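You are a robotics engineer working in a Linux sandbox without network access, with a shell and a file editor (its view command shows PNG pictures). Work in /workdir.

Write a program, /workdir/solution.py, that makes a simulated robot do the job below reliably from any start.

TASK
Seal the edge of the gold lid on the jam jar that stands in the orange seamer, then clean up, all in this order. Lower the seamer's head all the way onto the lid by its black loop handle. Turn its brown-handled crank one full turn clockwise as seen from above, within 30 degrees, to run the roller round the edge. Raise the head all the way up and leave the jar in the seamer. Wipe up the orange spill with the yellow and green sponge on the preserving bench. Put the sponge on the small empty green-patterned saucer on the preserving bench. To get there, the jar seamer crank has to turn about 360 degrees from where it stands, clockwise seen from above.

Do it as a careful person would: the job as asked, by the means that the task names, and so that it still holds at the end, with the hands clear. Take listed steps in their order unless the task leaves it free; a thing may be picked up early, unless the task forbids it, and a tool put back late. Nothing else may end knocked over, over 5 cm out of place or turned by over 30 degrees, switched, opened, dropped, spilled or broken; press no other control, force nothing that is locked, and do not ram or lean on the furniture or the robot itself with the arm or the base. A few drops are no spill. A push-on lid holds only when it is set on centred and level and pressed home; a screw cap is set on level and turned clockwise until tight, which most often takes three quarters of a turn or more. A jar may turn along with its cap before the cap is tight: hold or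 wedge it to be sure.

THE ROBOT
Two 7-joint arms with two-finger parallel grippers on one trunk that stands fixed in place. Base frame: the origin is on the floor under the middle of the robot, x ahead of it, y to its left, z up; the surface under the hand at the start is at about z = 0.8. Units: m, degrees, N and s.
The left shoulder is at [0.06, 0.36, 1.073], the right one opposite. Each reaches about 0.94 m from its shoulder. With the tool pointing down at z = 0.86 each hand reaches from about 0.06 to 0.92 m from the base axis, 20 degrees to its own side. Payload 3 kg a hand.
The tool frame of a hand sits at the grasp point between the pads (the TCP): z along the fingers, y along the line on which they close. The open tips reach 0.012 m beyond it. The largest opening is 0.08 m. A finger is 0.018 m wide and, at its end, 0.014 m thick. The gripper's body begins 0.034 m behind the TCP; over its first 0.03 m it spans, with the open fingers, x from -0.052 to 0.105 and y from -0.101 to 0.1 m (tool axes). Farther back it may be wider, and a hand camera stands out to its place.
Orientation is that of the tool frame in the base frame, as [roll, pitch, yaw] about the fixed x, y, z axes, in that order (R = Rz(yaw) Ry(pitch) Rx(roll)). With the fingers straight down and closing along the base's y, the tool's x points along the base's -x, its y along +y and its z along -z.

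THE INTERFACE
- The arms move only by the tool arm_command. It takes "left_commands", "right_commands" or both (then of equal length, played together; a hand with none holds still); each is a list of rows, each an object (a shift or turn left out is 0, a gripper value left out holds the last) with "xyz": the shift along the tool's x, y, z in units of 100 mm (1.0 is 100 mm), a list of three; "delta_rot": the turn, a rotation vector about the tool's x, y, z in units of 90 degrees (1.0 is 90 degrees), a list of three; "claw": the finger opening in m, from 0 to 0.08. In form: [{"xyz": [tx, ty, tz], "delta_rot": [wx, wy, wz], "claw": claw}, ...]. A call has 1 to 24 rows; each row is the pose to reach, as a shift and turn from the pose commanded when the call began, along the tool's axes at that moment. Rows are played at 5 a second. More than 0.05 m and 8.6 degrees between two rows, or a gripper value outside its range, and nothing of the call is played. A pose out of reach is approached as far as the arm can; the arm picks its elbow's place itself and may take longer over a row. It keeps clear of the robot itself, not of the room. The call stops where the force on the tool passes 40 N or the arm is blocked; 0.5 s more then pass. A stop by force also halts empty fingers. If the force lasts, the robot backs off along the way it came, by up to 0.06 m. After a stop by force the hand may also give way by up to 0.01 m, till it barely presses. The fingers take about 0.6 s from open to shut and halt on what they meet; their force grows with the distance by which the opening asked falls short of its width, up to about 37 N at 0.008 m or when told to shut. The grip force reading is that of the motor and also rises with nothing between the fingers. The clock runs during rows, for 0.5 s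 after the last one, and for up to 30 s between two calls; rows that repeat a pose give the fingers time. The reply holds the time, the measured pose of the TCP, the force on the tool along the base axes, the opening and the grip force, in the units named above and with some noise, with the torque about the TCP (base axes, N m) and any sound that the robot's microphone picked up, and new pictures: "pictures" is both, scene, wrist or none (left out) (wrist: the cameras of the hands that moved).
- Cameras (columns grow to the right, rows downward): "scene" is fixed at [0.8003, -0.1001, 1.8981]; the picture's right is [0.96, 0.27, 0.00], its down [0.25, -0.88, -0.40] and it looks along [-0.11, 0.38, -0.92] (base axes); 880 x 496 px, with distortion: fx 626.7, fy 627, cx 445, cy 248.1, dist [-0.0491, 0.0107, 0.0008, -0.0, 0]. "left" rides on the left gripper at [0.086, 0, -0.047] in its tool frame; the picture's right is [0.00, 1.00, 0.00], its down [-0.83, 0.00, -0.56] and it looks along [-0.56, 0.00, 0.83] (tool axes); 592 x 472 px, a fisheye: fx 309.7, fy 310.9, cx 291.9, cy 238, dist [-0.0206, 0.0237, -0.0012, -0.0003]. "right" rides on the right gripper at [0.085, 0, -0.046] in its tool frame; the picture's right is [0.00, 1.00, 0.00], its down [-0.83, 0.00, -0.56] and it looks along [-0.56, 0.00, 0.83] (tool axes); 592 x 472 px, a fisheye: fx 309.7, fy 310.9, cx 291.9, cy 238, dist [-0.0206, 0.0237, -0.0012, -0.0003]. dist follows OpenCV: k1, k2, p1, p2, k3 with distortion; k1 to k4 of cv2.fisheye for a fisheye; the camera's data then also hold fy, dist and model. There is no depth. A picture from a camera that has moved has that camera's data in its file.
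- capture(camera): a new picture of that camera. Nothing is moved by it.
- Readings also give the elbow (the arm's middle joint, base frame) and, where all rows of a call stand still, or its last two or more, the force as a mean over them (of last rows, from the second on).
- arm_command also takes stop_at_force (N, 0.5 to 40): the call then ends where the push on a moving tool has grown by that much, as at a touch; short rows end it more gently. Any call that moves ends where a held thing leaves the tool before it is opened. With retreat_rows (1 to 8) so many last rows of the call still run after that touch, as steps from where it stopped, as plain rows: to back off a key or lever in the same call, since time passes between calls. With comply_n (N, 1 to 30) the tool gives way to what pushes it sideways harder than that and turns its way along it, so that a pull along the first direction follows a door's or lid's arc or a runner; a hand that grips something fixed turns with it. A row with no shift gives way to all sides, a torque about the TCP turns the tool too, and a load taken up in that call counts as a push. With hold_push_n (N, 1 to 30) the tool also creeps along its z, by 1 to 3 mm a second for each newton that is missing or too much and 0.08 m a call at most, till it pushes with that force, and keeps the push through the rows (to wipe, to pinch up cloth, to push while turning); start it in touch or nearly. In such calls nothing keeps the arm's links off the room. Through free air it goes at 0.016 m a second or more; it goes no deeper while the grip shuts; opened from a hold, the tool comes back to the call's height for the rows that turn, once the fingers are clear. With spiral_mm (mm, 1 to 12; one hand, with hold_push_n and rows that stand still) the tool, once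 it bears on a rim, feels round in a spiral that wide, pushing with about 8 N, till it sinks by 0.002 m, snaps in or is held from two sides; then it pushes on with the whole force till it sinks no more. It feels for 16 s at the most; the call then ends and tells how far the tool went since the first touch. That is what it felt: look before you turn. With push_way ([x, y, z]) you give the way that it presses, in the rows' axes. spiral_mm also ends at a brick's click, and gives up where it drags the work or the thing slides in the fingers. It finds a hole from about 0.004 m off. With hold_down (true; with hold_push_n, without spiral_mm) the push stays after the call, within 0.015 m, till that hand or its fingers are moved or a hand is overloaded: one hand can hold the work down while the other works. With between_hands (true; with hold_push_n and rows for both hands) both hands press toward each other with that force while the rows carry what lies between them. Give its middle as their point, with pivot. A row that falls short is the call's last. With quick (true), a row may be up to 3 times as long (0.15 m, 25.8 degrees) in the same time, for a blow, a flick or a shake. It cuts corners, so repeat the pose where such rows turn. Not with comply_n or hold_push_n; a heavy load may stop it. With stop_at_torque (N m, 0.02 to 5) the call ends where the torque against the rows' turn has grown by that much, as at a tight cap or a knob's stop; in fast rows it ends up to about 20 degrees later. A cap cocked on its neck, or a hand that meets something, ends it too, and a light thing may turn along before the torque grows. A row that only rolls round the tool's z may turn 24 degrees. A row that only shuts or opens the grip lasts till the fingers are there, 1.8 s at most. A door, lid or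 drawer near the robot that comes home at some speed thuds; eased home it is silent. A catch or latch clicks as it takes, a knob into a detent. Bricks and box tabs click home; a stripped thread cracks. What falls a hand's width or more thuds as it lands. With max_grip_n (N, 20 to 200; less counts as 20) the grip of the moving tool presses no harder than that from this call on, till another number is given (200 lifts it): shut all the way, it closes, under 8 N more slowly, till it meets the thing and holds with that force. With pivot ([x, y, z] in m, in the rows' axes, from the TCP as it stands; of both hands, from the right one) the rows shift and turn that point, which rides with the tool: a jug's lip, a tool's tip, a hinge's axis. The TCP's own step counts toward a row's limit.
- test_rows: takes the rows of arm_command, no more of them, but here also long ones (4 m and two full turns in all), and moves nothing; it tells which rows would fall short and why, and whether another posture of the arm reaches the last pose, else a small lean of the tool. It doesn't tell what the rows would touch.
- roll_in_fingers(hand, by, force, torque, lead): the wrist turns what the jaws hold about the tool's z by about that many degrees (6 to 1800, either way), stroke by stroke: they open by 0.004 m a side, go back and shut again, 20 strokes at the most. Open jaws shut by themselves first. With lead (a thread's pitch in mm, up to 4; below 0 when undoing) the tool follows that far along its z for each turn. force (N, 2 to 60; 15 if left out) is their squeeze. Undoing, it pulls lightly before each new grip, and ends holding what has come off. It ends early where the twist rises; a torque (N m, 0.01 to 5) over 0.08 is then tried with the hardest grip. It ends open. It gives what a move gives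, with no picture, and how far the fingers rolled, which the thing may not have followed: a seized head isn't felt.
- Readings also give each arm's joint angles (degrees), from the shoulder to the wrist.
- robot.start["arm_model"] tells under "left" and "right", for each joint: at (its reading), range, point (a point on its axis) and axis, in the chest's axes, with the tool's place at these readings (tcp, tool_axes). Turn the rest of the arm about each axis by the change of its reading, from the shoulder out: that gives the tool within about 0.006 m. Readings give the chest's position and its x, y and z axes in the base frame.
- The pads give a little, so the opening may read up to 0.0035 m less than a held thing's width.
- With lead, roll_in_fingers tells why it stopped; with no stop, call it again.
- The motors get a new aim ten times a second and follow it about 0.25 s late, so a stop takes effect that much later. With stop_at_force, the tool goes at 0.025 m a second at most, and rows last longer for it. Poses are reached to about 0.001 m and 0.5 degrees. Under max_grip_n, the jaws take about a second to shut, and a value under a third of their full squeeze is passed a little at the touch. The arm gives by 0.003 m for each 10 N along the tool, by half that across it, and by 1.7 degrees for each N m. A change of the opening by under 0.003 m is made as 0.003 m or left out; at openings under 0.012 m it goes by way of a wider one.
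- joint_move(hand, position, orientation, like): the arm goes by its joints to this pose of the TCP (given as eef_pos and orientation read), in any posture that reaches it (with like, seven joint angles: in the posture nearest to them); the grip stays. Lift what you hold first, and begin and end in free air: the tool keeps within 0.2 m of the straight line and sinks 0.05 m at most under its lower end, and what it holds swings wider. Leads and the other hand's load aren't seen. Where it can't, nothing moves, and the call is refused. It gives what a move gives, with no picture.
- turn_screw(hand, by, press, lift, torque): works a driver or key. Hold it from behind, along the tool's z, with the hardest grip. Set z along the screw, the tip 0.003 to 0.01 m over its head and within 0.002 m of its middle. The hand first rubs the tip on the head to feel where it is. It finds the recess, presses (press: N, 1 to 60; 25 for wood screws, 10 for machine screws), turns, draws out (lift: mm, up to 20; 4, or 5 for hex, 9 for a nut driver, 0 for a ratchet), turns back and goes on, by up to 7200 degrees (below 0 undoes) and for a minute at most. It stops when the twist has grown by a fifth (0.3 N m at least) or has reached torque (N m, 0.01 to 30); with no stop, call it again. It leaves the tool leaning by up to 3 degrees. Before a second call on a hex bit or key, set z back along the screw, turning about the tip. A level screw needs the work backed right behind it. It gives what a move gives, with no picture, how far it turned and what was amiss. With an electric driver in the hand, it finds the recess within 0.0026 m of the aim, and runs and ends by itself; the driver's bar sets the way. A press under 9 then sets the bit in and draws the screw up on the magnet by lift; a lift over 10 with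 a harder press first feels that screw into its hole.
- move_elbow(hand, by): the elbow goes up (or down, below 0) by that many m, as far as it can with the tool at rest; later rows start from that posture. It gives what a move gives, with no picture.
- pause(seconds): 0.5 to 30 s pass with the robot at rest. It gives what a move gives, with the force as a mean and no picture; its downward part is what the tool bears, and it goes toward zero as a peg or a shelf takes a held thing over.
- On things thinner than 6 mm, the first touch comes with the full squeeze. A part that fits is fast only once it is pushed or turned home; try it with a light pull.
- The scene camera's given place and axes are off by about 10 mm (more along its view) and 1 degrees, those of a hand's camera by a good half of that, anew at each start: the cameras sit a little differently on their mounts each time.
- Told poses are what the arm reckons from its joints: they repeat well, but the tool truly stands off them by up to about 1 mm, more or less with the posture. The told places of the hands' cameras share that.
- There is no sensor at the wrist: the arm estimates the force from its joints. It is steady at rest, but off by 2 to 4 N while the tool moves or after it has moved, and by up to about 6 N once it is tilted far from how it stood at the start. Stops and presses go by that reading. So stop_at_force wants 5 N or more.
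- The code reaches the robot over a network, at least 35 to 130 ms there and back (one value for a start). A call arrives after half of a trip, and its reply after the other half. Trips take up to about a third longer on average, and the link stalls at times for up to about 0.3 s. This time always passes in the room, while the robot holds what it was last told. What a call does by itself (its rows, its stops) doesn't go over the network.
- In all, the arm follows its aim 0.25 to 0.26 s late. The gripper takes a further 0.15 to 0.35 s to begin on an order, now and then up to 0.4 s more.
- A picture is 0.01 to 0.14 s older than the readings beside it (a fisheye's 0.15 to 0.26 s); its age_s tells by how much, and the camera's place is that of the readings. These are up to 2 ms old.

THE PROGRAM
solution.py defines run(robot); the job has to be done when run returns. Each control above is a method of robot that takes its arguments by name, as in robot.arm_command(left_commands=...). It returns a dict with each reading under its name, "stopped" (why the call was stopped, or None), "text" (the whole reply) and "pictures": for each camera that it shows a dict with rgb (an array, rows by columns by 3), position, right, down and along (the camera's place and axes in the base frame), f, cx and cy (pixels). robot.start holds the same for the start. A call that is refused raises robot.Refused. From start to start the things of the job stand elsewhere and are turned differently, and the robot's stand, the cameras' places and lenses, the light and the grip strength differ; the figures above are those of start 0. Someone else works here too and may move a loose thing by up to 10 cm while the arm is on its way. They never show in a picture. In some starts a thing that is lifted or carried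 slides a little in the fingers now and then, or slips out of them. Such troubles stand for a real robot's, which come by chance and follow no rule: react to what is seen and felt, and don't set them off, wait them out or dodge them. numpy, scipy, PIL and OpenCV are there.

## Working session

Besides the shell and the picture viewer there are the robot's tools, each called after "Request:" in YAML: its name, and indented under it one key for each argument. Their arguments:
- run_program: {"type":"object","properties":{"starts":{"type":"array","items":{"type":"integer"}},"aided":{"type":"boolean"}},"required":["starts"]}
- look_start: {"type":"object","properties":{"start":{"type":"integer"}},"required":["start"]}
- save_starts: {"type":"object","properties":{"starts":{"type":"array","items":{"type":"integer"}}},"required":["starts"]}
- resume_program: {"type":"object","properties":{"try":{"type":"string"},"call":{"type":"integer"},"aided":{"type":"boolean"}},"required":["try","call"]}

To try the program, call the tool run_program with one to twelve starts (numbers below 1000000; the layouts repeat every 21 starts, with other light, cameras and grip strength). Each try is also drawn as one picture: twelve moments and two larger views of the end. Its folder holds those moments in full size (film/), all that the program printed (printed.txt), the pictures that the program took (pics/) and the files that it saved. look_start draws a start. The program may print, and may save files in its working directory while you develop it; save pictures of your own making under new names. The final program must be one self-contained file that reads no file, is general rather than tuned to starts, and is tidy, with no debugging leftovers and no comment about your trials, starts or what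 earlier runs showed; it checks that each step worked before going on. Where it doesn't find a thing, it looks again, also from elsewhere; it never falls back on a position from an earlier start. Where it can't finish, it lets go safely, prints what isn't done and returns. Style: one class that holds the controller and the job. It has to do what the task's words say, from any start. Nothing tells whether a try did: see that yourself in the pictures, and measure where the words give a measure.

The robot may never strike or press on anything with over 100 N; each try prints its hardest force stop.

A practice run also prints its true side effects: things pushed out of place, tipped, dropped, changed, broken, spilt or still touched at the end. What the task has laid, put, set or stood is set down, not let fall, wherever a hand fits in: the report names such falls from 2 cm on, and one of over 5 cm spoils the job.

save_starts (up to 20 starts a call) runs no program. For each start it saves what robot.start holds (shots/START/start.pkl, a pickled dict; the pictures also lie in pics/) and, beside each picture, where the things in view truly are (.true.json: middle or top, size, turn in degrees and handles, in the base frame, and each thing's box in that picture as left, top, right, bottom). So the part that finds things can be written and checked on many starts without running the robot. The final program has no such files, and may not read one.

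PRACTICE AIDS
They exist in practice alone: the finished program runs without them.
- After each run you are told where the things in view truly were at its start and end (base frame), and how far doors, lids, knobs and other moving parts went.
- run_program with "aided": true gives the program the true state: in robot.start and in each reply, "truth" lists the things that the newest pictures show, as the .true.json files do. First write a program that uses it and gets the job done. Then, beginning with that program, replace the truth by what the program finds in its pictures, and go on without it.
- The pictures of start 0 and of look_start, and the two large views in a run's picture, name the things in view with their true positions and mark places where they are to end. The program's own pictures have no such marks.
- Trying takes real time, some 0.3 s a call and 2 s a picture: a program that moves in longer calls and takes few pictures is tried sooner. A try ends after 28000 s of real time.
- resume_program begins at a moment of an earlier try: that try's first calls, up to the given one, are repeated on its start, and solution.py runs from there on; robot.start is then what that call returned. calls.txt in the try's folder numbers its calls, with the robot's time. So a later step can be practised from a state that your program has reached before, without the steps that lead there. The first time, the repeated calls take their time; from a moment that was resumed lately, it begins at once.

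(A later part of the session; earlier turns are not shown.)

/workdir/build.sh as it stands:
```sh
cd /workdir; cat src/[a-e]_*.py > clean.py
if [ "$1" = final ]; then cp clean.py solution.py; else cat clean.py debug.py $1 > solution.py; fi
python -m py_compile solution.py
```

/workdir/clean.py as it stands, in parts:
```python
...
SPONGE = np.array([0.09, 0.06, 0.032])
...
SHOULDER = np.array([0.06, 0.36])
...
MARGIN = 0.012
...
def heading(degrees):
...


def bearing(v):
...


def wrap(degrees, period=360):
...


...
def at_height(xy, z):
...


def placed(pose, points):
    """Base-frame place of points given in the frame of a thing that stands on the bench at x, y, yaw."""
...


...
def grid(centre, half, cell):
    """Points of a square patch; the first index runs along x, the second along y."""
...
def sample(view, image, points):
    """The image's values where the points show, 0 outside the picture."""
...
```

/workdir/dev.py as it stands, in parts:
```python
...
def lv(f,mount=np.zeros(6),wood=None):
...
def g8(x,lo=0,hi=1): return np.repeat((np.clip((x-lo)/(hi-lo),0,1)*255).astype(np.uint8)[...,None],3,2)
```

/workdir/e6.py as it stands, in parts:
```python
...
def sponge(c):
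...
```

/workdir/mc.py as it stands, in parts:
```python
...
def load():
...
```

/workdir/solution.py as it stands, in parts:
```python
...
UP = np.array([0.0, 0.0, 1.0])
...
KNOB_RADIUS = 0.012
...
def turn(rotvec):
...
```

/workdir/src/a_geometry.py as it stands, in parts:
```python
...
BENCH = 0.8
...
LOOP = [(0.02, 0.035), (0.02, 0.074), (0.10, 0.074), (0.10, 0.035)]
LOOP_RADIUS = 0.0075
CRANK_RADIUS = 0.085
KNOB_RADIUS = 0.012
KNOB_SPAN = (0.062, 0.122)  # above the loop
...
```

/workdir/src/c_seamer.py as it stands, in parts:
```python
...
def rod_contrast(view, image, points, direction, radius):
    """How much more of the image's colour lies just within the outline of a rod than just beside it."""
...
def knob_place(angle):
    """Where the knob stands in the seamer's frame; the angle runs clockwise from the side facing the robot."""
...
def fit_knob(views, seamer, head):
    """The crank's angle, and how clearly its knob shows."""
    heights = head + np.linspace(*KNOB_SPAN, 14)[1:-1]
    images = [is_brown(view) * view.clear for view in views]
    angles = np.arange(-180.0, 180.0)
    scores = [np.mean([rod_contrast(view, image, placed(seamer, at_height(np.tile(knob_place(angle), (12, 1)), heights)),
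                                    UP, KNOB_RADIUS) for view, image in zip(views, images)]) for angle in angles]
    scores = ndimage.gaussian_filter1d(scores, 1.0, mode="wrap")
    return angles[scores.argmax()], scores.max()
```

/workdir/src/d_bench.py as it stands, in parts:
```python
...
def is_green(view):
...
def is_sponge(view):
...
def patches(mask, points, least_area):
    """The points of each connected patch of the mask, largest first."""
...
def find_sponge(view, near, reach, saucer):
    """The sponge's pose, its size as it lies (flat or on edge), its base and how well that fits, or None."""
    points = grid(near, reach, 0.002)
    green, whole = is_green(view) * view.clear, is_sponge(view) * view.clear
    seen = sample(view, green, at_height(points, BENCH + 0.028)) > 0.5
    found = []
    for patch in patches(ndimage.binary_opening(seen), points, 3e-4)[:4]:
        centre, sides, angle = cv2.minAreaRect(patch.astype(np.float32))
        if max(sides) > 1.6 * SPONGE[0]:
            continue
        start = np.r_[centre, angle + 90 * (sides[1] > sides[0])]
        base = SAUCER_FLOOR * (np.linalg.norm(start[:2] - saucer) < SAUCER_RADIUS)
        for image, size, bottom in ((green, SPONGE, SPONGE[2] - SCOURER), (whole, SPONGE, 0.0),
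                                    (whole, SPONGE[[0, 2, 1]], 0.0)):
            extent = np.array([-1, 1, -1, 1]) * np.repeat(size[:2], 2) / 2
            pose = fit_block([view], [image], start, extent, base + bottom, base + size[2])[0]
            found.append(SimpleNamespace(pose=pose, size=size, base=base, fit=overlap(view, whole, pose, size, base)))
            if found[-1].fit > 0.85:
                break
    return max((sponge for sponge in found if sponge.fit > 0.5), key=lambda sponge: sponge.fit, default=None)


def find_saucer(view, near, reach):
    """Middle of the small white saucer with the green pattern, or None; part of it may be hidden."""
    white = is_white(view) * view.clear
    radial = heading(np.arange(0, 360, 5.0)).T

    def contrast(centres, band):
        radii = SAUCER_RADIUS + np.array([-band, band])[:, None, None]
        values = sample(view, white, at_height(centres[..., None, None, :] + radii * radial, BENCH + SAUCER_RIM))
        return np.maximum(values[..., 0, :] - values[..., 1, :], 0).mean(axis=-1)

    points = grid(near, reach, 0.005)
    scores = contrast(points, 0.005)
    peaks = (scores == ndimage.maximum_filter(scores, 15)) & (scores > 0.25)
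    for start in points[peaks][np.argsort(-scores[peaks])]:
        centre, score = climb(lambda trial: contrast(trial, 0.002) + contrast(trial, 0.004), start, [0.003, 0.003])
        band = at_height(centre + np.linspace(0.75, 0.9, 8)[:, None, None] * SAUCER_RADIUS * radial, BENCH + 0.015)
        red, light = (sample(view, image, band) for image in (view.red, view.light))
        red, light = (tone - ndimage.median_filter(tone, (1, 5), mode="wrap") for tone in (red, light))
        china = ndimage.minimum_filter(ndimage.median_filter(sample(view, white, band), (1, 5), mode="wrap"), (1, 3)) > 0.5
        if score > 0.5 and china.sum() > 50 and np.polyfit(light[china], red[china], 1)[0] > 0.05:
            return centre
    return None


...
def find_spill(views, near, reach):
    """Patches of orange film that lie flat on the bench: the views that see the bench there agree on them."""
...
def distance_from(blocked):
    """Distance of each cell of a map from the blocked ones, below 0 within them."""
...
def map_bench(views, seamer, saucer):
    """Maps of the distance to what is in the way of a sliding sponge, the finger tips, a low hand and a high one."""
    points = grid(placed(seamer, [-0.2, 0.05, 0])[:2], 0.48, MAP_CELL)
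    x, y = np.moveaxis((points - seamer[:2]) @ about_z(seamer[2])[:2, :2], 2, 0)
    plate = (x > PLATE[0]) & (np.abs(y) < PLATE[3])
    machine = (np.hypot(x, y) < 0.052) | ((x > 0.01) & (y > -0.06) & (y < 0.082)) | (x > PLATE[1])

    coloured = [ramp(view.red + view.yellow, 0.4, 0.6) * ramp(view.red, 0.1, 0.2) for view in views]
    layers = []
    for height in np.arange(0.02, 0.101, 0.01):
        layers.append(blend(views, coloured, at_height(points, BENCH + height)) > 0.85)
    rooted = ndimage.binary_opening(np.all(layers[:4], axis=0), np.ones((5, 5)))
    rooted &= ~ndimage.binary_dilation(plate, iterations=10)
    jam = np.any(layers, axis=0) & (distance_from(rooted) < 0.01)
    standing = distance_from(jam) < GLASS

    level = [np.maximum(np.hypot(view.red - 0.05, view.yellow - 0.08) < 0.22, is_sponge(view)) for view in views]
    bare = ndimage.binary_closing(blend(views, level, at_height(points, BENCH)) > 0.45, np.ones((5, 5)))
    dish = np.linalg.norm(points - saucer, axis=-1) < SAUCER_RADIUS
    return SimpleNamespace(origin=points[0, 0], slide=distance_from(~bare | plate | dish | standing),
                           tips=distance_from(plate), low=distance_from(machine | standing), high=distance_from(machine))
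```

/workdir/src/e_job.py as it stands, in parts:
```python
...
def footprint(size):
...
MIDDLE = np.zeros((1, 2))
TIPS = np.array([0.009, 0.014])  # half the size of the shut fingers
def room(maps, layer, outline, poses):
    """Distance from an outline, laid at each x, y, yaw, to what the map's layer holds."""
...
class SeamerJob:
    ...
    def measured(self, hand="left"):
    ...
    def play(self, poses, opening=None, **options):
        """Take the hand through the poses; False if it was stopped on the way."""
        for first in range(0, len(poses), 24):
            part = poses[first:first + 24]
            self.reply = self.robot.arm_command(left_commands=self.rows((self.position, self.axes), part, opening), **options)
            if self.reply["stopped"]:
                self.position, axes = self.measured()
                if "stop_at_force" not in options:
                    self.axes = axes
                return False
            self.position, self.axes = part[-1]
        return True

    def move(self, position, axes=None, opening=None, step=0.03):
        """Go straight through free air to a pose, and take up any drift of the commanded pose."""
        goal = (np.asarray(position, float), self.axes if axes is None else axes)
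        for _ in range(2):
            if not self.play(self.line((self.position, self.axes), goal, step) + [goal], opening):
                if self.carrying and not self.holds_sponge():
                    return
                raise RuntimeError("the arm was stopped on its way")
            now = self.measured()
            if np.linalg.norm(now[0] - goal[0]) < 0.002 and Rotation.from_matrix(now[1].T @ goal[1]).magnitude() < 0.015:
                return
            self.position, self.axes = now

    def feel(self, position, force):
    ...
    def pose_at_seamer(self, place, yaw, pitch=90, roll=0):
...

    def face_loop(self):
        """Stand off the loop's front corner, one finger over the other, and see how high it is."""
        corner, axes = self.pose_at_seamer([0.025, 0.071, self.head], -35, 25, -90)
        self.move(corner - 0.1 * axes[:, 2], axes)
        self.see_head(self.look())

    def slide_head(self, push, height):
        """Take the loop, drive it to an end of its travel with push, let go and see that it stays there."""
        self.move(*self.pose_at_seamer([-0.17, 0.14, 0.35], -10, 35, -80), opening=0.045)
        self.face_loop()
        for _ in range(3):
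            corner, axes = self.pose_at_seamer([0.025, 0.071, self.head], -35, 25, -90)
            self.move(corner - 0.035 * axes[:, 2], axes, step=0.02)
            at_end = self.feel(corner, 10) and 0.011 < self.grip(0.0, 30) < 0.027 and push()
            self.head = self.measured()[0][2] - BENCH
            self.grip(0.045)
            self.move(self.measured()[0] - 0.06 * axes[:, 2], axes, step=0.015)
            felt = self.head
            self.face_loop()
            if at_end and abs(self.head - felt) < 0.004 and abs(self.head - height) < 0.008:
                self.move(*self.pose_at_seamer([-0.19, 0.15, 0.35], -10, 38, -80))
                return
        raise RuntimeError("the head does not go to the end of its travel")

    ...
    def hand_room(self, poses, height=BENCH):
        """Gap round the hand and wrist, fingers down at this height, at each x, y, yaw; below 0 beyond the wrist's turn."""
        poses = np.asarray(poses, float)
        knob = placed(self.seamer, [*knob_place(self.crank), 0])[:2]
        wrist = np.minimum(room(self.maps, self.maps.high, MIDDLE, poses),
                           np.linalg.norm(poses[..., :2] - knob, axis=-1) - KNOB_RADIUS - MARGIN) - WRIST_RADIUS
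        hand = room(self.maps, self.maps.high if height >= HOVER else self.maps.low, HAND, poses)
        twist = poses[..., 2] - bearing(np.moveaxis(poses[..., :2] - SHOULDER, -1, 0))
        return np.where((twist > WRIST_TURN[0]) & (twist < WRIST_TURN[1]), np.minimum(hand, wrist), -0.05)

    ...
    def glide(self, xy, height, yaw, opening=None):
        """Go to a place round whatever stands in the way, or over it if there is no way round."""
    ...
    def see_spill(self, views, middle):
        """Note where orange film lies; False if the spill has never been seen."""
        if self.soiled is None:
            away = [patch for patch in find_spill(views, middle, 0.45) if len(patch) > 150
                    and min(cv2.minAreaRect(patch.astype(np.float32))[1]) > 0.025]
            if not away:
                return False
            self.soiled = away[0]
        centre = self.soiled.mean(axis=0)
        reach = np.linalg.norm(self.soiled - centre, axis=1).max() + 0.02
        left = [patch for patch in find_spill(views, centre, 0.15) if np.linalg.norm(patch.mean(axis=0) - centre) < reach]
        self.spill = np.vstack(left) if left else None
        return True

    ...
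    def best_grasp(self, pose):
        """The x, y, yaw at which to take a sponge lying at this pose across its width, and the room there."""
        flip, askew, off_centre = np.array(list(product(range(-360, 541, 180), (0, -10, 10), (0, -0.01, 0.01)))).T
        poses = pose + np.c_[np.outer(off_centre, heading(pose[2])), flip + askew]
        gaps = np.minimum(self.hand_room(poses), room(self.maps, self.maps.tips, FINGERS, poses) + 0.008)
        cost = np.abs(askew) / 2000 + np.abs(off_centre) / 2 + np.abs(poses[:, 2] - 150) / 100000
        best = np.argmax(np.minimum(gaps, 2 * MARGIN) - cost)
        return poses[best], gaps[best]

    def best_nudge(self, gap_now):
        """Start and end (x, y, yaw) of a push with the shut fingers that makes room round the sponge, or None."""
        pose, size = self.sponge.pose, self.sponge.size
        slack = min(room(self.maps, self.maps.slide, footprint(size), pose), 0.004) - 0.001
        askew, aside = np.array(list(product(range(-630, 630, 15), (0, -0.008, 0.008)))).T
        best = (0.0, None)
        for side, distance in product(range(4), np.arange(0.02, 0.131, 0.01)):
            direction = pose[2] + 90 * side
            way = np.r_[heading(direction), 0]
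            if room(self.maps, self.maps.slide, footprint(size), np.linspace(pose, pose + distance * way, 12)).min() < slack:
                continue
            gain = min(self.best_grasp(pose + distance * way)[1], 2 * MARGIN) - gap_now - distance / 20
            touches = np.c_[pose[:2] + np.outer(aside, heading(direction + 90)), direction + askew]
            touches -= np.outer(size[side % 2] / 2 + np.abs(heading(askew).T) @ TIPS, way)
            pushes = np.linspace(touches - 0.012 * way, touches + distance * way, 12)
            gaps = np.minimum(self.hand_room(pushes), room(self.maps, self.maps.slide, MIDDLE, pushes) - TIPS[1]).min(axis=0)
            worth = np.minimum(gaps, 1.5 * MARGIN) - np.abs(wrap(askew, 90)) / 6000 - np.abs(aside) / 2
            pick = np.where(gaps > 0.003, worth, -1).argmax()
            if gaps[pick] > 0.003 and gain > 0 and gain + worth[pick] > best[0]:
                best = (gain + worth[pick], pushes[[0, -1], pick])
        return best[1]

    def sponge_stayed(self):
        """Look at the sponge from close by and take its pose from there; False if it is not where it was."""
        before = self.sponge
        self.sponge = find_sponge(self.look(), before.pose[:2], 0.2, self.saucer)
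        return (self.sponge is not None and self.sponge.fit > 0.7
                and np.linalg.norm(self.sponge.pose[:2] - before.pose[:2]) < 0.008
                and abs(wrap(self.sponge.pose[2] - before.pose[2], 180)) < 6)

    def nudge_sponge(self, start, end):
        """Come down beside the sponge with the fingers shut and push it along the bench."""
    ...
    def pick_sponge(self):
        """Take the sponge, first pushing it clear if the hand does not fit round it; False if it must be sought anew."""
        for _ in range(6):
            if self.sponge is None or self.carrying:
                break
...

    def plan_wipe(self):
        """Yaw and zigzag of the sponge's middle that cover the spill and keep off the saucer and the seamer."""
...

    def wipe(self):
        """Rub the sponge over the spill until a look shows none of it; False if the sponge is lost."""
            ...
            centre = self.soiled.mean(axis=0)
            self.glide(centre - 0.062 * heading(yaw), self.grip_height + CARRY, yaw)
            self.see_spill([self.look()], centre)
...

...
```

```bash
cd /workdir && python - <<'E'
p='src/e_job.py'; s=open(p).read()
s=s.replace('''            corner, axes = self.pose_at_seamer([0.025, 0.071, self.head], -35, 25, -90)
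            self.move(corner - 0.035''','''            corner, axes = self.loop_pose()
            self.move(corner - 0.035''')
s=s.replace('''    def face_loop(self):
        """Stand off the loop's front corner, one finger over the other, and see how high it is."""
        corner, axes = self.pose_at_seamer([0.025, 0.071, self.head], -35, 25, -90)
''','''    def loop_pose(self):
        """The hand on the loop's front corner, one finger over the other."""
        return self.pose_at_seamer([0.025, 0.071, self.head + LOOP_SEAT], -35, 25, -90)

    def face_loop(self):
        """Stand off the loop and see how high it is."""
        corner, axes = self.loop_pose()
''')
s=s.replace('''            self.head = self.measured()[0][2] - BENCH
''','''            self.head = felt = self.measured()[0][2] - BENCH - LOOP_SEAT
''')
s=s.replace('''            felt = self.head
''','')
open(p,'w').write(s)
p='src/a_geometry.py'; s=open(p).read()
s=s.replace("LOOP_RADIUS = 0.0075\n","LOOP_RADIUS = 0.0075\nLOOP_SEAT = 0.002  # the dipped fingers hold the loop with the grasp point this far over it\n")
open(p,'w').write(s)
E
sh build.sh; python - <<'E'
import pickle,numpy as np
R=pickle.load(open('/workdir/v/mc.pkl','rb'))
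for d,pose,r,rel,c,p in R:
    if not r.startswith('ok'): print(d[9:],np.round(rel,3))
E
```

```text
start2 [-0.298  0.051 14.531]
start2 [-0.256  0.053 40.451]
start1 [-0.271  0.061  2.964]
start13 [ -0.327   0.024 -18.795]
start13 [-0.291  0.062 -1.542]
start18 [-0.196  0.156 71.393]
start18 [-0.207  0.095 83.226]
start18 [-1.4100e-01  8.0000e-02  8.0648e+01]
start18 [-0.248  0.064 55.154]
start18 [-0.193  0.126 79.959]
start18 [-0.201  0.095 84.42 ]
start20 [-1.4800e-01  4.1000e-02  9.2605e+01]
start20 [-0.2    0.086 70.946]
start20 [-0.196  0.123 76.423]
start20 [-1.4100e-01  6.8000e-02  9.1194e+01]
start4 [-1.90000e-01  9.90000e-02  1.07722e+02]
start5 [-3.5600e-01  7.5000e-02  8.3535e+01]
start0 [-2.77000e-01  4.10000e-02  1.33172e+02]
start0 [-3.05000e-01  2.30000e-02  1.71354e+02]
start14 [-0.198  0.105 28.33 ]
start3 [ -0.324   0.035 -12.91 ]
start6 [-0.357  0.089 86.511]
start6 [-3.5200e-01  8.4000e-02  9.6855e+01]
start6 [-3.28000e-01  6.40000e-02  1.20133e+02]
start6 [-3.07000e-01  4.10000e-02  1.20233e+02]
start9 [-0.201  0.11  42.902]
start9 [-1.4700e-01  2.5000e-02  7.0368e+01]
```

View /workdir/v/a.png

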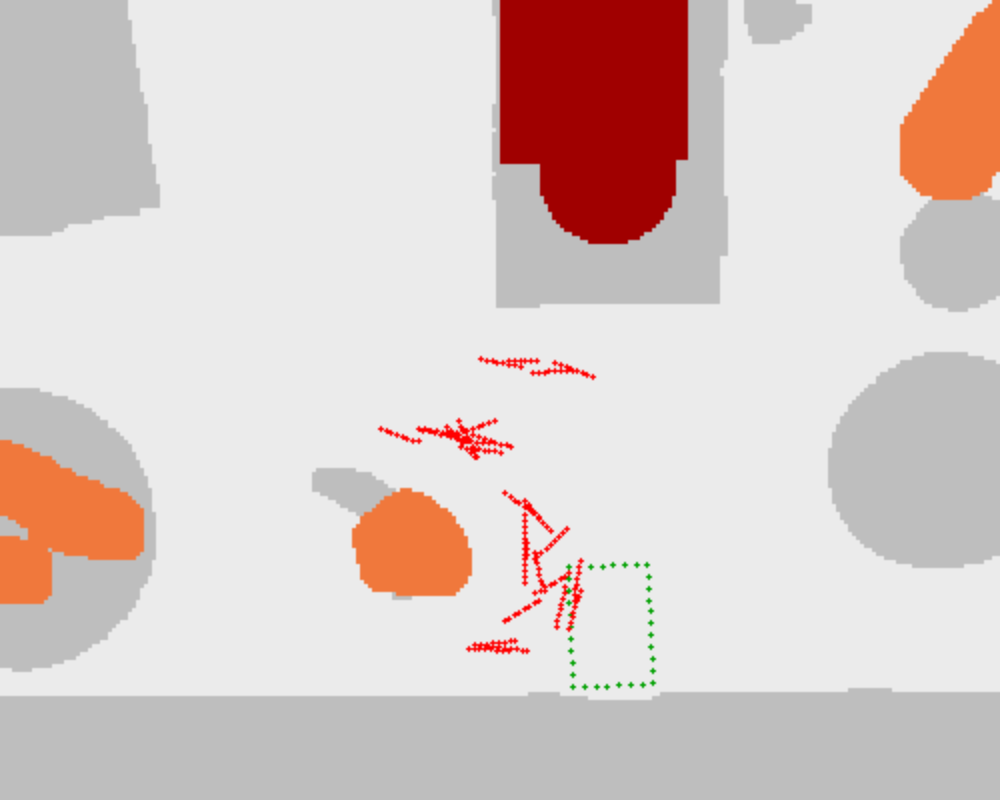

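```bash
cd /workdir && python - <<'E'
p='src/e_job.py'; s=open(p).read()
a=s.index('    def best_nudge'); b=s.index('    def sponge_stayed')
s=s[:a]+'''    def best_nudge(self, gap_now):
        """Start and end (x, y, yaw) of a push with the shut fingers that makes room round the sponge, or None."""
        pose, size = self.sponge.pose, self.sponge.size
        outline = footprint(size)
        slack = min(room(self.maps, self.maps.slide, outline, pose), 0.004) - 0.001
        turned, aside = np.array(list(product(range(-360, 540, 15), (0, -0.008, 0.008)))).T
        usable = np.abs(pose[2] + turned - 135) < 180
        turned, aside = turned[usable], aside[usable]
        cos, sin = np.abs(heading(turned))
        apart = size[:2] / 2 + np.c_[cos * TIPS[0] + sin * TIPS[1], sin * TIPS[0] + cos * TIPS[1]]
        best = (0.0, None)
        for direction, distance in product(range(0, 360, 15), np.arange(0.02, 0.131, 0.01)):
            way, slant = np.r_[heading(pose[2] + direction), 0], abs(wrap(direction, 90))
            if room(self.maps, self.maps.slide, outline, np.linspace(pose, pose + distance * way, 12)).min() < slack:
                continue
            afterwards = self.best_grasp(pose + distance * way)[1]
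            gain = min(afterwards, 2 * MARGIN) - gap_now - distance * (1 + slant / 15) / 20 - slant / 10000
            if gain + 1.5 * MARGIN < best[0] or afterwards < gap_now + 0.004:
                continue
            touches = pose + np.c_[np.outer(aside, heading(pose[2] + direction + 90)), turned]
            touches -= np.outer((apart / np.maximum(np.abs(heading(direction)), 0.01)).min(axis=1), way)
            pushes = np.linspace(touches - 0.012 * way, touches + distance * way, 12)
            gaps = np.minimum(self.hand_room(pushes), room(self.maps, self.maps.slide, MIDDLE, pushes) - TIPS[1])
            gaps = gaps.min(axis=0)
            worth = gain + np.minimum(gaps, 1.5 * MARGIN) - np.abs(wrap(turned, 90)) / 6000 - np.abs(aside) / 2
            pick = np.where(gaps > 0.003, worth, -1).argmax()
            if gaps[pick] > 0.003 and worth[pick] > best[0]:
                best = (worth[pick], pushes[[0, -1], pick])
        return best[1]

'''+s[b:]
s=s.replace("(0, -10, 10), (0, -0.01, 0.01)))).T","(0, -10, 10, -18, 18), (0, -0.01, 0.01, -0.02, 0.02)))).T")
open(p,'w').write(s)
E
sh build.sh; time python mc.py 20; python - <<'E'
import pickle,numpy as np
np.set_printoptions(suppress=True)
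R=pickle.load(open('/workdir/v/mc.pkl','rb'))
for d,pose,r,rel,c,p in R:
    if not r.startswith('ok'): print(d[9:],r[:12],np.round(rel,3))
E
```

```text
start2 ok0 0.028 0.318 | start1 ok1 0.024 0.188 | start13 ok1 0.015 0.188 | start18 ok1 0.024 0.079 | start20 ok1 0.022 0.054 | start4 ok1 0.021 0.068 | start5 ok0 0.039 0.328 | start0 ok0 0.027 0.244 | start10 ok0 0.069 0.331 | start11 ok1 0.021 0.246 | start12 ok0 0.042 0.238 | start14 ok1 0.018 0.204 | start3 ok0 0.029 0.256 | start6 ok0 0.033 0.318 | start7 ok0 0.022 0.056 | start8 ok0 0.031 0.331 | start9 ok0 0.021 0.163 | Counter({'ok0': 264, 'ok1': 63, 'the hand does not fit round the sponge': 10, 'ok2': 2, 'ok3': 1})
clear [-0.0061 -0.0013  0.002   0.003   0.0031  0.004   0.0043  0.0064  0.0067  0.0079  0.008   0.008 ] press [0.001 0.016 0.021 0.035 0.037 0.037 0.037 0.041 0.043 0.045 0.046 0.047 0.047 0.047 0.047 0.048 0.048 0.048 0.048 0.049]
start1 the hand doe [-0.271  0.061  2.964]
start13 the hand doe [-0.291  0.062 -1.542]
start18 the hand doe [-0.196  0.156 71.393]
start18 the hand doe [-0.207  0.095 83.226]
start18 the hand doe [-0.248  0.064 55.154]
start20 the hand doe [-0.196  0.123 76.423]
start5 the hand doe [-0.356  0.075 83.535]
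start6 the hand doe [-0.352  0.084 96.855]
start6 the hand doe [ -0.328   0.064 120.133]
start9 the hand doe [-0.201  0.11  42.902]
real	0m37.306s
user	1m2.113s
sys	0m2.708s
```

```bash
cd /workdir && python - <<'E'
p='src/d_bench.py'; s=open(p).read()
old=s[s.index("    points = grid(near, reach, 0.002)\n    green, whole"):s.index("        centre, sides, angle = cv2.minAreaRect")]
new='''    points = grid(near, reach, 0.002)
    green, whole = is_green(view) * view.clear, is_sponge(view) * view.clear
    tops, bodies = (ndimage.binary_opening(sample(view, image, at_height(points, BENCH + 0.028)) > 0.5)
                    for image in (green, whole))
    bodies = ndimage.binary_propagation(tops & bodies, mask=bodies)
    found = []
    for patch in patches(tops, points, 3e-4)[:4] + patches(bodies, points, 2e-3)[:2]:
'''
s=s.replace(old,new)
open(p,'w').write(s)

p='src/e_job.py'; s=open(p).read()
a=s.index('    def plan_wipe'); b=s.index('    def wipe')
s=s[:a]+'''    def sponge_room(self, poses):
        """Gap round the held sponge and the hand, with the hand at each x, y, yaw."""
        outline = footprint(self.sponge.size) + [self.lead, 0]
        return np.minimum(room(self.maps, self.maps.slide, outline, poses), self.hand_room(poses) - MARGIN)

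    def plan_wipe(self):
        """Yaw and zigzag of the hand that cover the spill and keep off the saucer and the seamer."""
        centre, options = self.spill.mean(axis=0), []
        for yaw in np.arange(0, 270, 15) + bearing(centre - SHOULDER):
            along, across = heading(yaw), heading(yaw + 90)
            u, v = (self.spill - centre) @ along, (self.spill - centre) @ across
            spare = max((np.ptp(u) + 0.03 - SPONGE[0]) / 2, 0.005)
            lanes = (u.min() + u.max()) / 2 - self.lead + np.linspace(-spare, spare, 2 + int(spare / 0.03))
            ends = []
            for edge, way in ((v.min(), -1), (v.max(), 1)):
                for beyond in np.arange(0.02, -0.021, -0.005):
                    end = edge + way * beyond
                    gap = self.sponge_room([[*(centre + lane * along + end * across), yaw] for lane in lanes]).min()
                    if gap > 0.005:
                        break
                ends.append((end, beyond + 2 * min(gap - 0.005, 0)))
            (first, one), (last, other) = ends
            path = [centre + lane * along + end * across for lane in lanes for end in (first, last, first)]
            options.append((min(one, other) + (one + other) / 4 - spare / 2 - abs(yaw - self.yaw) / 20000, yaw, path))
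        return max(options, key=lambda option: option[0])[1:]

'''+s[b:]
s=s.replace("self.glide(centre - 0.062 * heading(yaw), self","self.glide(centre - (0.062 + self.lead) * heading(yaw), self")
open(p,'w').write(s)
E
sh build.sh; cat dev.py; cat > tsp.py <<'E'
exec(open('dev.py').read())
from multiprocessing import Pool
def one(f):
    w=pickle.load(open(f,'rb'))
    if w['seamer'] is None or w['truth'] is None: return None
    v=lv(f,w['mount'],w['wood']); t=[t for t in w['truth'] if t['name']=='sponge']; sa=[t for t in w['truth'] if t['name']=='saucer']
    s=find_sponge(v,placed(w['seamer'],[-.2,.05,0])[:2],.45,np.array(sa[0]['centre'][:2]) if sa else np.zeros(2))
    if s is None: return f,None,t[0]['centre'] if t else None
    return f,round(s.fit,2),s.size.tolist(),(np.round((s.pose[:2]-t[0]['centre'][:2])*1000).tolist(),t[0]['centre'][2]) if t else 'NO TRUTH'
if __name__=='__main__':
    with Pool() as p:
        for r in p.map(one,sys.argv[1:]): print(r)
E
python tsp.py runs/018_start34/w{12..24}.pkl runs/018_start25/w{15..20}.pkl
```

```text
import pickle,json,glob,time
for f in sorted(glob.glob('/workdir/src/[a-e]_*.py')): exec(open(f).read())
from PIL import Image
from mont import mont
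np.set_printoptions(precision=4,suppress=True,linewidth=200)
def rpy(o): return Rotation.from_euler('xyz',o,degrees=True).as_matrix()
def mk(pic,rd,mount=np.zeros(6),wood=None):
    v=make_view(pic,np.array(rd['left_eef_pos']),rpy(rd['left_orientation']),rd['left_width'],mount,wood); v.rgb=pic['rgb']; v.rd=rd; return v
def lv(f,mount=np.zeros(6),wood=None):
    d=pickle.load(open(f,'rb')); v=mk(d['pic'],d['read'],mount,wood); v.truth={t['name']:t for t in d['truth'] or []}; return v
def ls(s):
    d=pickle.load(open(f'/workdir/shots/{s}/start.pkl','rb')); v=mk(d['pictures']['left'],d); T={}
    for c in ['scene','left','right']:
        for t in json.load(open(f'/workdir/shots/{s}/pics/000_{c}.true.json'))['things']: T[t['name']]=t
    v.truth=T; return v
def g8(x,lo=0,hi=1): return np.repeat((np.clip((x-lo)/(hi-lo),0,1)*255).astype(np.uint8)[...,None],3,2)Traceback (most recent call last):
  File "/workdir/tsp.py", line 12, in <module>
    for r in p.map(one,sys.argv[1:]): print(r)
                       ^^^
NameError: name 'sys' is not defined. Did you forget to import 'sys'?
```

```bash
cd /workdir && sed -i '1i import sys' tsp.py && python tsp.py runs/018_start34/w{12..23}.pkl runs/018_start25/w{15..18}.pkl; python tsp.py runs/016_*/w1[2-6].pkl runs/018_start{28,30,36,37,38,39,40,41}/w1[2-6].pkl | awk '{print}' | python -c "
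import sys,ast
for l in sys.stdin:
    r=ast.literal_eval(l.replace('np.float64',''))
    if r is None: continue
    if r[1] is None or r[1]<0.85 or r[3]=='NO TRUTH' or max(map(abs,r[3][0]))>3 or r[2][1]!=0.06: print(r)
"
```

```text
('runs/018_start34/w12.pkl', np.float64(0.94), [0.09, 0.06, 0.032], ([-0.0, -1.0], 0.816))
('runs/018_start34/w13.pkl', np.float64(0.94), [0.09, 0.06, 0.032], ([-0.0, -1.0], 0.816))
('runs/018_start34/w14.pkl', np.float64(0.94), [0.09, 0.06, 0.032], ([-0.0, -0.0], 0.816))
('runs/018_start34/w15.pkl', np.float64(0.95), [0.09, 0.06, 0.032], ([-1.0, -1.0], 0.816))
('runs/018_start34/w16.pkl', np.float64(0.8), [0.09, 0.032, 0.06], ([-2.0, 7.0], 0.833))
('runs/018_start34/w17.pkl', np.float64(0.95), [0.09, 0.032, 0.06], ([1.0, -1.0], 0.833))
('runs/018_start34/w18.pkl', np.float64(0.96), [0.09, 0.032, 0.06], ([1.0, -1.0], 0.833))
('runs/018_start34/w19.pkl', None, [0.629, 0.199, 0.816])
('runs/018_start34/w20.pkl', None, [0.629, 0.199, 0.816])
('runs/018_start34/w21.pkl', None, [0.629, 0.199, 0.816])
('runs/018_start34/w22.pkl', None, [0.629, 0.199, 0.816])
('runs/018_start34/w23.pkl', None, [0.629, 0.199, 0.816])
('runs/018_start25/w15.pkl', np.float64(0.91), [0.09, 0.06, 0.032], ([0.0, -1.0], 0.816))
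('runs/018_start25/w16.pkl', np.float64(0.72), [0.09, 0.032, 0.06], ([2.0, 20.0], 0.847))
('runs/018_start25/w17.pkl', np.float64(0.69), [0.09, 0.06, 0.032], ([-47.0, 7.0], 0.847))
('runs/018_start25/w18.pkl', np.float64(0.76), [0.09, 0.06, 0.032], ([-37.0, 16.0], 0.847))
('runs/016_start11/w12.pkl', 0.91, [0.09, 0.06, 0.032], ([-0.0, -4.0], 0.816))
('runs/018_start38/w13.pkl', 0.69, [0.09, 0.032, 0.06], ([15.0, -10.0], 0.816))
```

```bash
cd /workdir && python - <<'E'
exec(open('dev.py').read())
rows=[]
for f in ['runs/018_start34/w19.pkl','runs/018_start34/w21.pkl','runs/018_start38/w13.pkl']:
    w=pickle.load(open(f,'rb')); v=lv(f,w['mount'],w['wood'])
    rows.append(np.hstack([v.rgb,g8(is_green(v)*v.clear),g8(is_sponge(v)*v.clear)]))
Image.fromarray(np.vstack(rows)).resize((1332,1062)).save('v/a.png')
E
```

```text
(no output)
```

View /workdir/v/a.png

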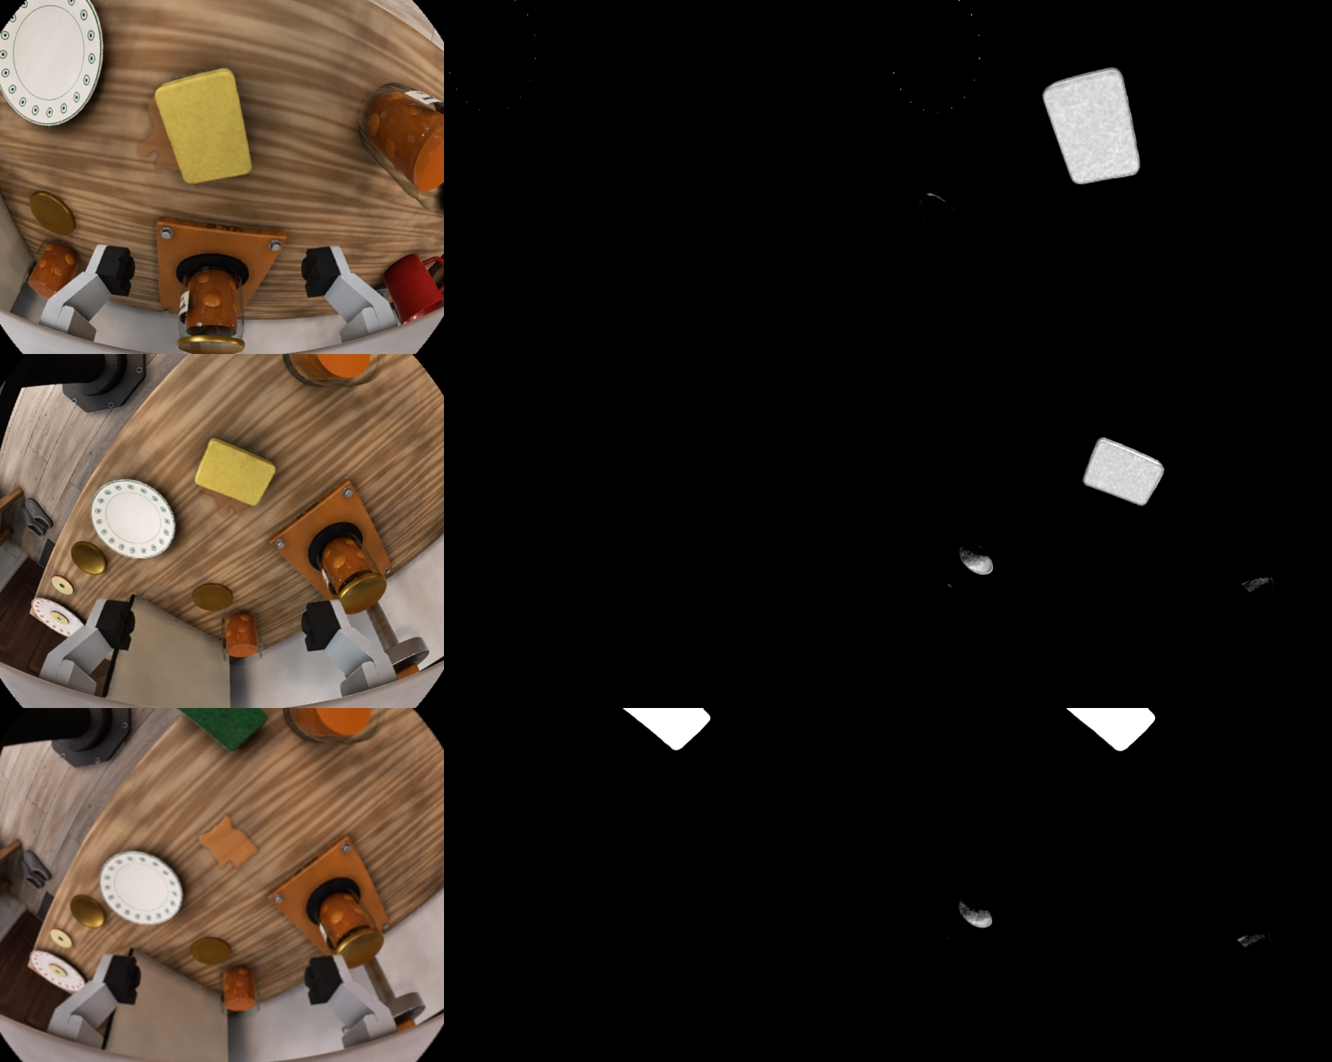

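```bash
cd /workdir && python - <<'E'
p='src/d_bench.py'; s=open(p).read()
s=s.replace("    bodies = ndimage.binary_propagation(tops & bodies, mask=bodies)\n","")
s=s.replace("patches(bodies, points, 2e-3)[:2]","patches(bodies, points, 4e-3)[:2]")
open(p,'w').write(s)
E
python tsp.py runs/018_start34/w{16..23}.pkl; cat src/[a-e]_*.py > clean.py; awk 'length>120{print FILENAME":"FNR": "length}' src/*.py
```

```text
('runs/018_start34/w16.pkl', np.float64(0.8), [0.09, 0.032, 0.06], ([-2.0, 7.0], 0.833))
('runs/018_start34/w17.pkl', np.float64(0.95), [0.09, 0.032, 0.06], ([1.0, -1.0], 0.833))
('runs/018_start34/w18.pkl', np.float64(0.96), [0.09, 0.032, 0.06], ([1.0, -1.0], 0.833))
('runs/018_start34/w19.pkl', np.float64(0.93), [0.09, 0.06, 0.032], ([-1.0, 0.0], 0.816))
('runs/018_start34/w20.pkl', np.float64(0.96), [0.09, 0.06, 0.032], ([2.0, 0.0], 0.816))
('runs/018_start34/w21.pkl', np.float64(0.93), [0.09, 0.06, 0.032], ([-0.0, 1.0], 0.816))
('runs/018_start34/w22.pkl', np.float64(0.91), [0.09, 0.06, 0.032], ([-2.0, 1.0], 0.816))
('runs/018_start34/w23.pkl', np.float64(0.93), [0.09, 0.06, 0.032], ([-1.0, -1.0], 0.816))
src/c_seamer.py:66: 121
src/d_bench.py:84: 123
src/d_bench.py:139: 121
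src/e_job.py:109: 126
src/e_job.py:127: 121
src/e_job.py:296: 124
src/e_job.py:393: 122
src/e_job.py:401: 136
src/e_job.py:483: 121
```

```bash
cd /workdir && python - <<'E'
def sub(p,pairs):
    s=open(p).read()
    for a,b in pairs:
        assert s.count(a)==1,(p,a)
        s=s.replace(a,b)
    open(p,'w').write(s)
sub('src/c_seamer.py',[('''    scores = [np.mean([rod_contrast(view, image, placed(seamer, at_height(np.tile(knob_place(angle), (12, 1)), heights)),
                                    UP, KNOB_RADIUS) for view, image in zip(views, images)]) for angle in angles]
''','''    rods = [placed(seamer, at_height(np.tile(knob_place(angle), (12, 1)), heights)) for angle in angles]
    scores = [np.mean([rod_contrast(view, image, rod, UP, KNOB_RADIUS) for view, image in zip(views, images)])
              for rod in rods]
''')])
sub('src/d_bench.py',[('''        china = ndimage.minimum_filter(ndimage.median_filter(sample(view, white, band), (1, 5), mode="wrap"), (1, 3)) > 0.5
''','''        china = ndimage.median_filter(sample(view, white, band), (1, 5), mode="wrap")
        china = ndimage.minimum_filter(china, (1, 3)) > 0.5
'''),('''    return SimpleNamespace(origin=points[0, 0], slide=distance_from(~bare | plate | dish | standing),
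                           tips=distance_from(plate), low=distance_from(machine | standing), high=distance_from(machine))
''','''    return SimpleNamespace(origin=points[0, 0], slide=distance_from(~bare | plate | dish | standing),
                           tips=distance_from(plate), low=distance_from(machine | standing),
                           high=distance_from(machine))
''')])
sub('src/e_job.py',[('''            self.reply = self.robot.arm_command(left_commands=self.rows((self.position, self.axes), part, opening), **options)
''','''            rows = self.rows((self.position, self.axes), part, opening)
            self.reply = self.robot.arm_command(left_commands=rows, **options)
'''),('''            now = self.measured()
            if np.linalg.norm(now[0] - goal[0]) < 0.002 and Rotation.from_matrix(now[1].T @ goal[1]).magnitude() < 0.015:
                return
''','''            now = self.measured()
            tilt = Rotation.from_matrix(now[1].T @ goal[1]).magnitude()
            if np.linalg.norm(now[0] - goal[0]) < 0.002 and tilt < 0.015:
                return
'''),('''"""Gap round the hand and wrist, fingers down at this height, at each x, y, yaw; below 0 beyond the wrist's turn."""''',
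'''"""Gap round the hand and wrist, fingers down, at each x, y, yaw; below 0 beyond the wrist's turn."""'''),
('''        left = [patch for patch in find_spill(views, centre, 0.15) if np.linalg.norm(patch.mean(axis=0) - centre) < reach]
''','''        left = [patch for patch in find_spill(views, centre, 0.15)
                if np.linalg.norm(patch.mean(axis=0) - centre) < reach]
'''),('''        flip, askew, off_centre = np.array(list(product(range(-360, 541, 180), (0, -10, 10, -18, 18), (0, -0.01, 0.01, -0.02, 0.02)))).T
''','''        choices = product(range(-360, 541, 180), (0, -10, 10, -18, 18), (0, -0.01, 0.01, -0.02, 0.02))
        flip, askew, off_centre = np.array(list(choices)).T
'''),('''"""Take the sponge, first pushing it clear if the hand does not fit round it; False if it must be sought anew."""''',
'''"""Take the sponge, first pushing it clear if the hand has no room; False if it must be sought anew."""''')])
E
sh build.sh final; awk 'length>120{print FILENAME":"FNR": "length}' solution.py; python -m pyflakes solution.py 2>&1 | head
```

```text
python3.13: No module named pyflakes
```

Request:
run_program:
  starts: [114,116,118,125]

```text
start 114: the program ran to its end; ended at 330 s after 187 calls; force stops 0; side effects: none; picture: runs/019_start114/film.png
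truly, at the start (base frame, m): jar seamer head middle [0.89, 0.297, 1.027], slid to 0.04 (shut 0.0, open 0.106); jar seamer crank middle [0.797, 0.283, 1.099], turned to 0.0 degrees (shut 0.0, open 360.0); sponge middle [0.698, 0.379, 0.816]; saucer middle [0.547, 0.074, 0.809], turned -171.0 degrees; open apricot jam jar middle [0.58, 0.44, 0.853], turned -90.0 degrees
truly, at the end (base frame, m): jar seamer head middle [0.89, 0.297, 1.067], slid to 0.0 (shut 0.0, open 0.106); jar seamer crank middle [0.797, 0.281, 1.139], turned to 359.0 degrees (shut 0.0, open 360.0); sponge middle [0.545, 0.073, 0.822]; saucer middle [0.547, 0.074, 0.809], turned -171.0 degrees; open apricot jam jar middle [0.58, 0.44, 0.853], turned -90.0 degrees; fruit dryer dial middle [0.671, -0.35, 1.078], turned to 0.0 degrees (shut 0.0, open 180.0); canning lid middle [0.86, 0.29, 0.93], turned 0.0 degrees; open apricot jam jar middle [0.86, 0.29, 0.873], turned 0.0 degrees
truly, parts that move: jar seamer head slides from 0 (shut) to 106 (open) mm: 40 at the start, -0 to 104.2 on the way, 0 at the end; jar seamer crank turns from 0 (shut) to 360 (open) degrees: 0 at the start, 0 to 359 on the way, 359 at the end; fruit dryer dial turns from 0 (shut) to 180 (open) degrees: 0 at the start, 0 to 0 on the way, 0 at the end; tomato press crank turns from 0 (shut) to 360 (open) degrees: -0 at the start, -0 to -0 on the way, -0 at the end; fruit dryer door turns from 0 (shut) to 115 (open) degrees: 0 at the start, 0 to 0 on the way, 0 at the end; fruit dryer middle tray slides from 0 (shut) to 190 (open) mm: 0 at the start, 0 to 0 on the way, 0 at the end; fruit dryer top tray slides from 0 (shut) to 190 (open) mm: 0 at the start, 0 to 0 on the way, 0 at the end
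The lid is sealed, the spill is wiped up and the sponge lies on the saucer.

start 116: the program ran to its end; ended at 358 s after 193 calls; force stops 0; side effects: none; picture: runs/019_start116/film.png
truly, at the start (base frame, m): jar seamer head middle [0.89, 0.347, 1.027], slid to 0.04 (shut 0.0, open 0.106); jar seamer crank middle [0.797, 0.333, 1.099], turned to 0.0 degrees (shut 0.0, open 360.0); sponge middle [0.533, 0.333, 0.816]; saucer middle [0.552, 0.128, 0.809], turned -90.0 degrees; fruit dryer dial middle [0.671, -0.3, 1.078], turned to 0.0 degrees (shut 0.0, open 180.0); fruit dryer door middle [0.674, -0.206, 0.925], turned to 0.0 degrees (shut 0.0, open 115.0)
truly, at the end (base frame, m): jar seamer head middle [0.89, 0.347, 1.067], slid to 0.0 (shut 0.0, open 0.106); jar seamer crank middle [0.797, 0.331, 1.139], turned to 358.4 degrees (shut 0.0, open 360.0); sponge middle [0.553, 0.131, 0.822]; saucer middle [0.552, 0.128, 0.809], turned -90.0 degrees; open apricot jam jar middle [0.58, 0.49, 0.853], turned -90.0 degrees; fruit dryer dial middle [0.671, -0.3, 1.078], turned to 0.0 degrees (shut 0.0, open 180.0); canning lid middle [0.86, 0.34, 0.93], turned 0.0 degrees; open apricot jam jar middle [0.86, 0.34, 0.873], turned 0.0 degrees
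truly, parts that move: jar seamer head slides from 0 (shut) to 106 (open) mm: 40 at the start, -0 to 104.2 on the way, 0 at the end; jar seamer crank turns from 0 (shut) to 360 (open) degrees: 0 at the start, 0 to 358.4 on the way, 358.4 at the end; fruit dryer dial turns from 0 (shut) to 180 (open) degrees: 0 at the start, 0 to 0 on the way, 0 at the end; fruit dryer door turns from 0 (shut) to 115 (open) degrees: 0 at the start, 0 to 0 on the way, 0 at the end; tomato press crank turns from 0 (shut) to 360 (open) degrees: -0 at the start, -0 to -0 on the way, -0 at the end; fruit dryer bottom tray slides from 0 (shut) to 190 (open) mm: 0 at the start, 0 to 0 on the way, 0 at the end; fruit dryer top tray slides from 0 (shut) to 190 (open) mm: 0 at the start, 0 to 0 on the way, 0 at the end
The lid is sealed, the spill is wiped up and the sponge lies on the saucer.

start 118: the program ran to its end; ended at 470 s after 248 calls; force stops 1, the hardest at 40 N; side effects: none; picture: runs/019_start118/film.png
truly, at the start (base frame, m): jar seamer head middle [0.89, 0.247, 1.027], slid to 0.04 (shut 0.0, open 0.106); jar seamer crank middle [0.797, 0.233, 1.099], turned to 0.0 degrees (shut 0.0, open 360.0); sponge middle [0.606, 0.288, 0.816]; saucer middle [0.571, 0.024, 0.809], turned -175.0 degrees
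truly, at the end (base frame, m): jar seamer head middle [0.89, 0.247, 1.067], slid to 0.0 (shut 0.0, open 0.106); jar seamer crank middle [0.797, 0.229, 1.139], turned to 356.4 degrees (shut 0.0, open 360.0); sponge middle [0.571, 0.024, 0.822]; saucer middle [0.571, 0.024, 0.809], turned -175.0 degrees; open apricot jam jar middle [0.58, 0.39, 0.853], turned -90.0 degrees; fruit dryer dial middle [0.671, -0.4, 1.078], turned to 0.0 degrees (shut 0.0, open 180.0); canning lid middle [0.86, 0.24, 0.93], turned 0.0 degrees; open apricot jam jar middle [0.86, 0.24, 0.873], turned 0.0 degrees
truly, parts that move: jar seamer head slides from 0 (shut) to 106 (open) mm: 40 at the start, -0 to 104.2 on the way, 0 at the end; jar seamer crank turns from 0 (shut) to 360 (open) degrees: 0 at the start, -0.9 to 356.4 on the way, 356.4 at the end; fruit dryer dial turns from 0 (shut) to 180 (open) degrees: 0 at the start, 0 to 0 on the way, 0 at the end; tomato press crank turns from 0 (shut) to 360 (open) degrees: -0 at the start, -0 to -0 on the way, -0 at the end; fruit dryer door turns from 0 (shut) to 115 (open) degrees: 0 at the start, 0 to 0 on the way, 0 at the end; fruit dryer top tray slides from 0 (shut) to 190 (open) mm: 0 at the start, 0 to 0 on the way, 0 at the end
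The lid is sealed, the spill is wiped up and the sponge lies on the saucer.

start 125: the program ran to its end; ended at 360 s after 196 calls; force stops 0; side effects: none; picture: runs/019_start125/film.png
truly, at the start (base frame, m): jar seamer head middle [0.89, 0.247, 1.027], slid to 0.04 (shut 0.0, open 0.106); jar seamer crank middle [0.797, 0.233, 1.099], turned to 0.0 degrees (shut 0.0, open 360.0); sponge middle [0.716, 0.368, 0.816]; saucer middle [0.637, 0.029, 0.809], turned -177.0 degrees
truly, at the end (base frame, m): jar seamer head middle [0.89, 0.247, 1.067], slid to 0.0 (shut 0.0, open 0.106); jar seamer crank middle [0.797, 0.232, 1.139], turned to 359.5 degrees (shut 0.0, open 360.0); sponge middle [0.637, 0.031, 0.822]; saucer middle [0.637, 0.029, 0.809], turned -177.0 degrees; open apricot jam jar middle [0.58, 0.39, 0.853], turned -90.0 degrees; fruit dryer dial middle [0.671, -0.4, 1.078], turned to 0.0 degrees (shut 0.0, open 180.0); canning lid middle [0.86, 0.24, 0.93], turned 0.0 degrees; open apricot jam jar middle [0.86, 0.24, 0.873], turned 0.0 degrees
truly, parts that move: jar seamer head slides from 0 (shut) to 106 (open) mm: 40 at the start, -0 to 104.2 on the way, 0 at the end; jar seamer crank turns from 0 (shut) to 360 (open) degrees: 0 at the start, 0 to 359.5 on the way, 359.5 at the end; fruit dryer dial turns from 0 (shut) to 180 (open) degrees: 0 at the start, 0 to 0 on the way, 0 at the end; tomato press crank turns from 0 (shut) to 360 (open) degrees: -0 at the start, -0 to -0 on the way, -0 at the end; fruit dryer door turns from 0 (shut) to 115 (open) degrees: 0 at the start, 0 to 0 on the way, 0 at the end; fruit dryer top tray slides from 0 (shut) to 190 (open) mm: 0 at the start, 0 to 0 on the way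, 0 at the end
The lid is sealed, the spill is wiped up and the sponge lies on the saucer.
```

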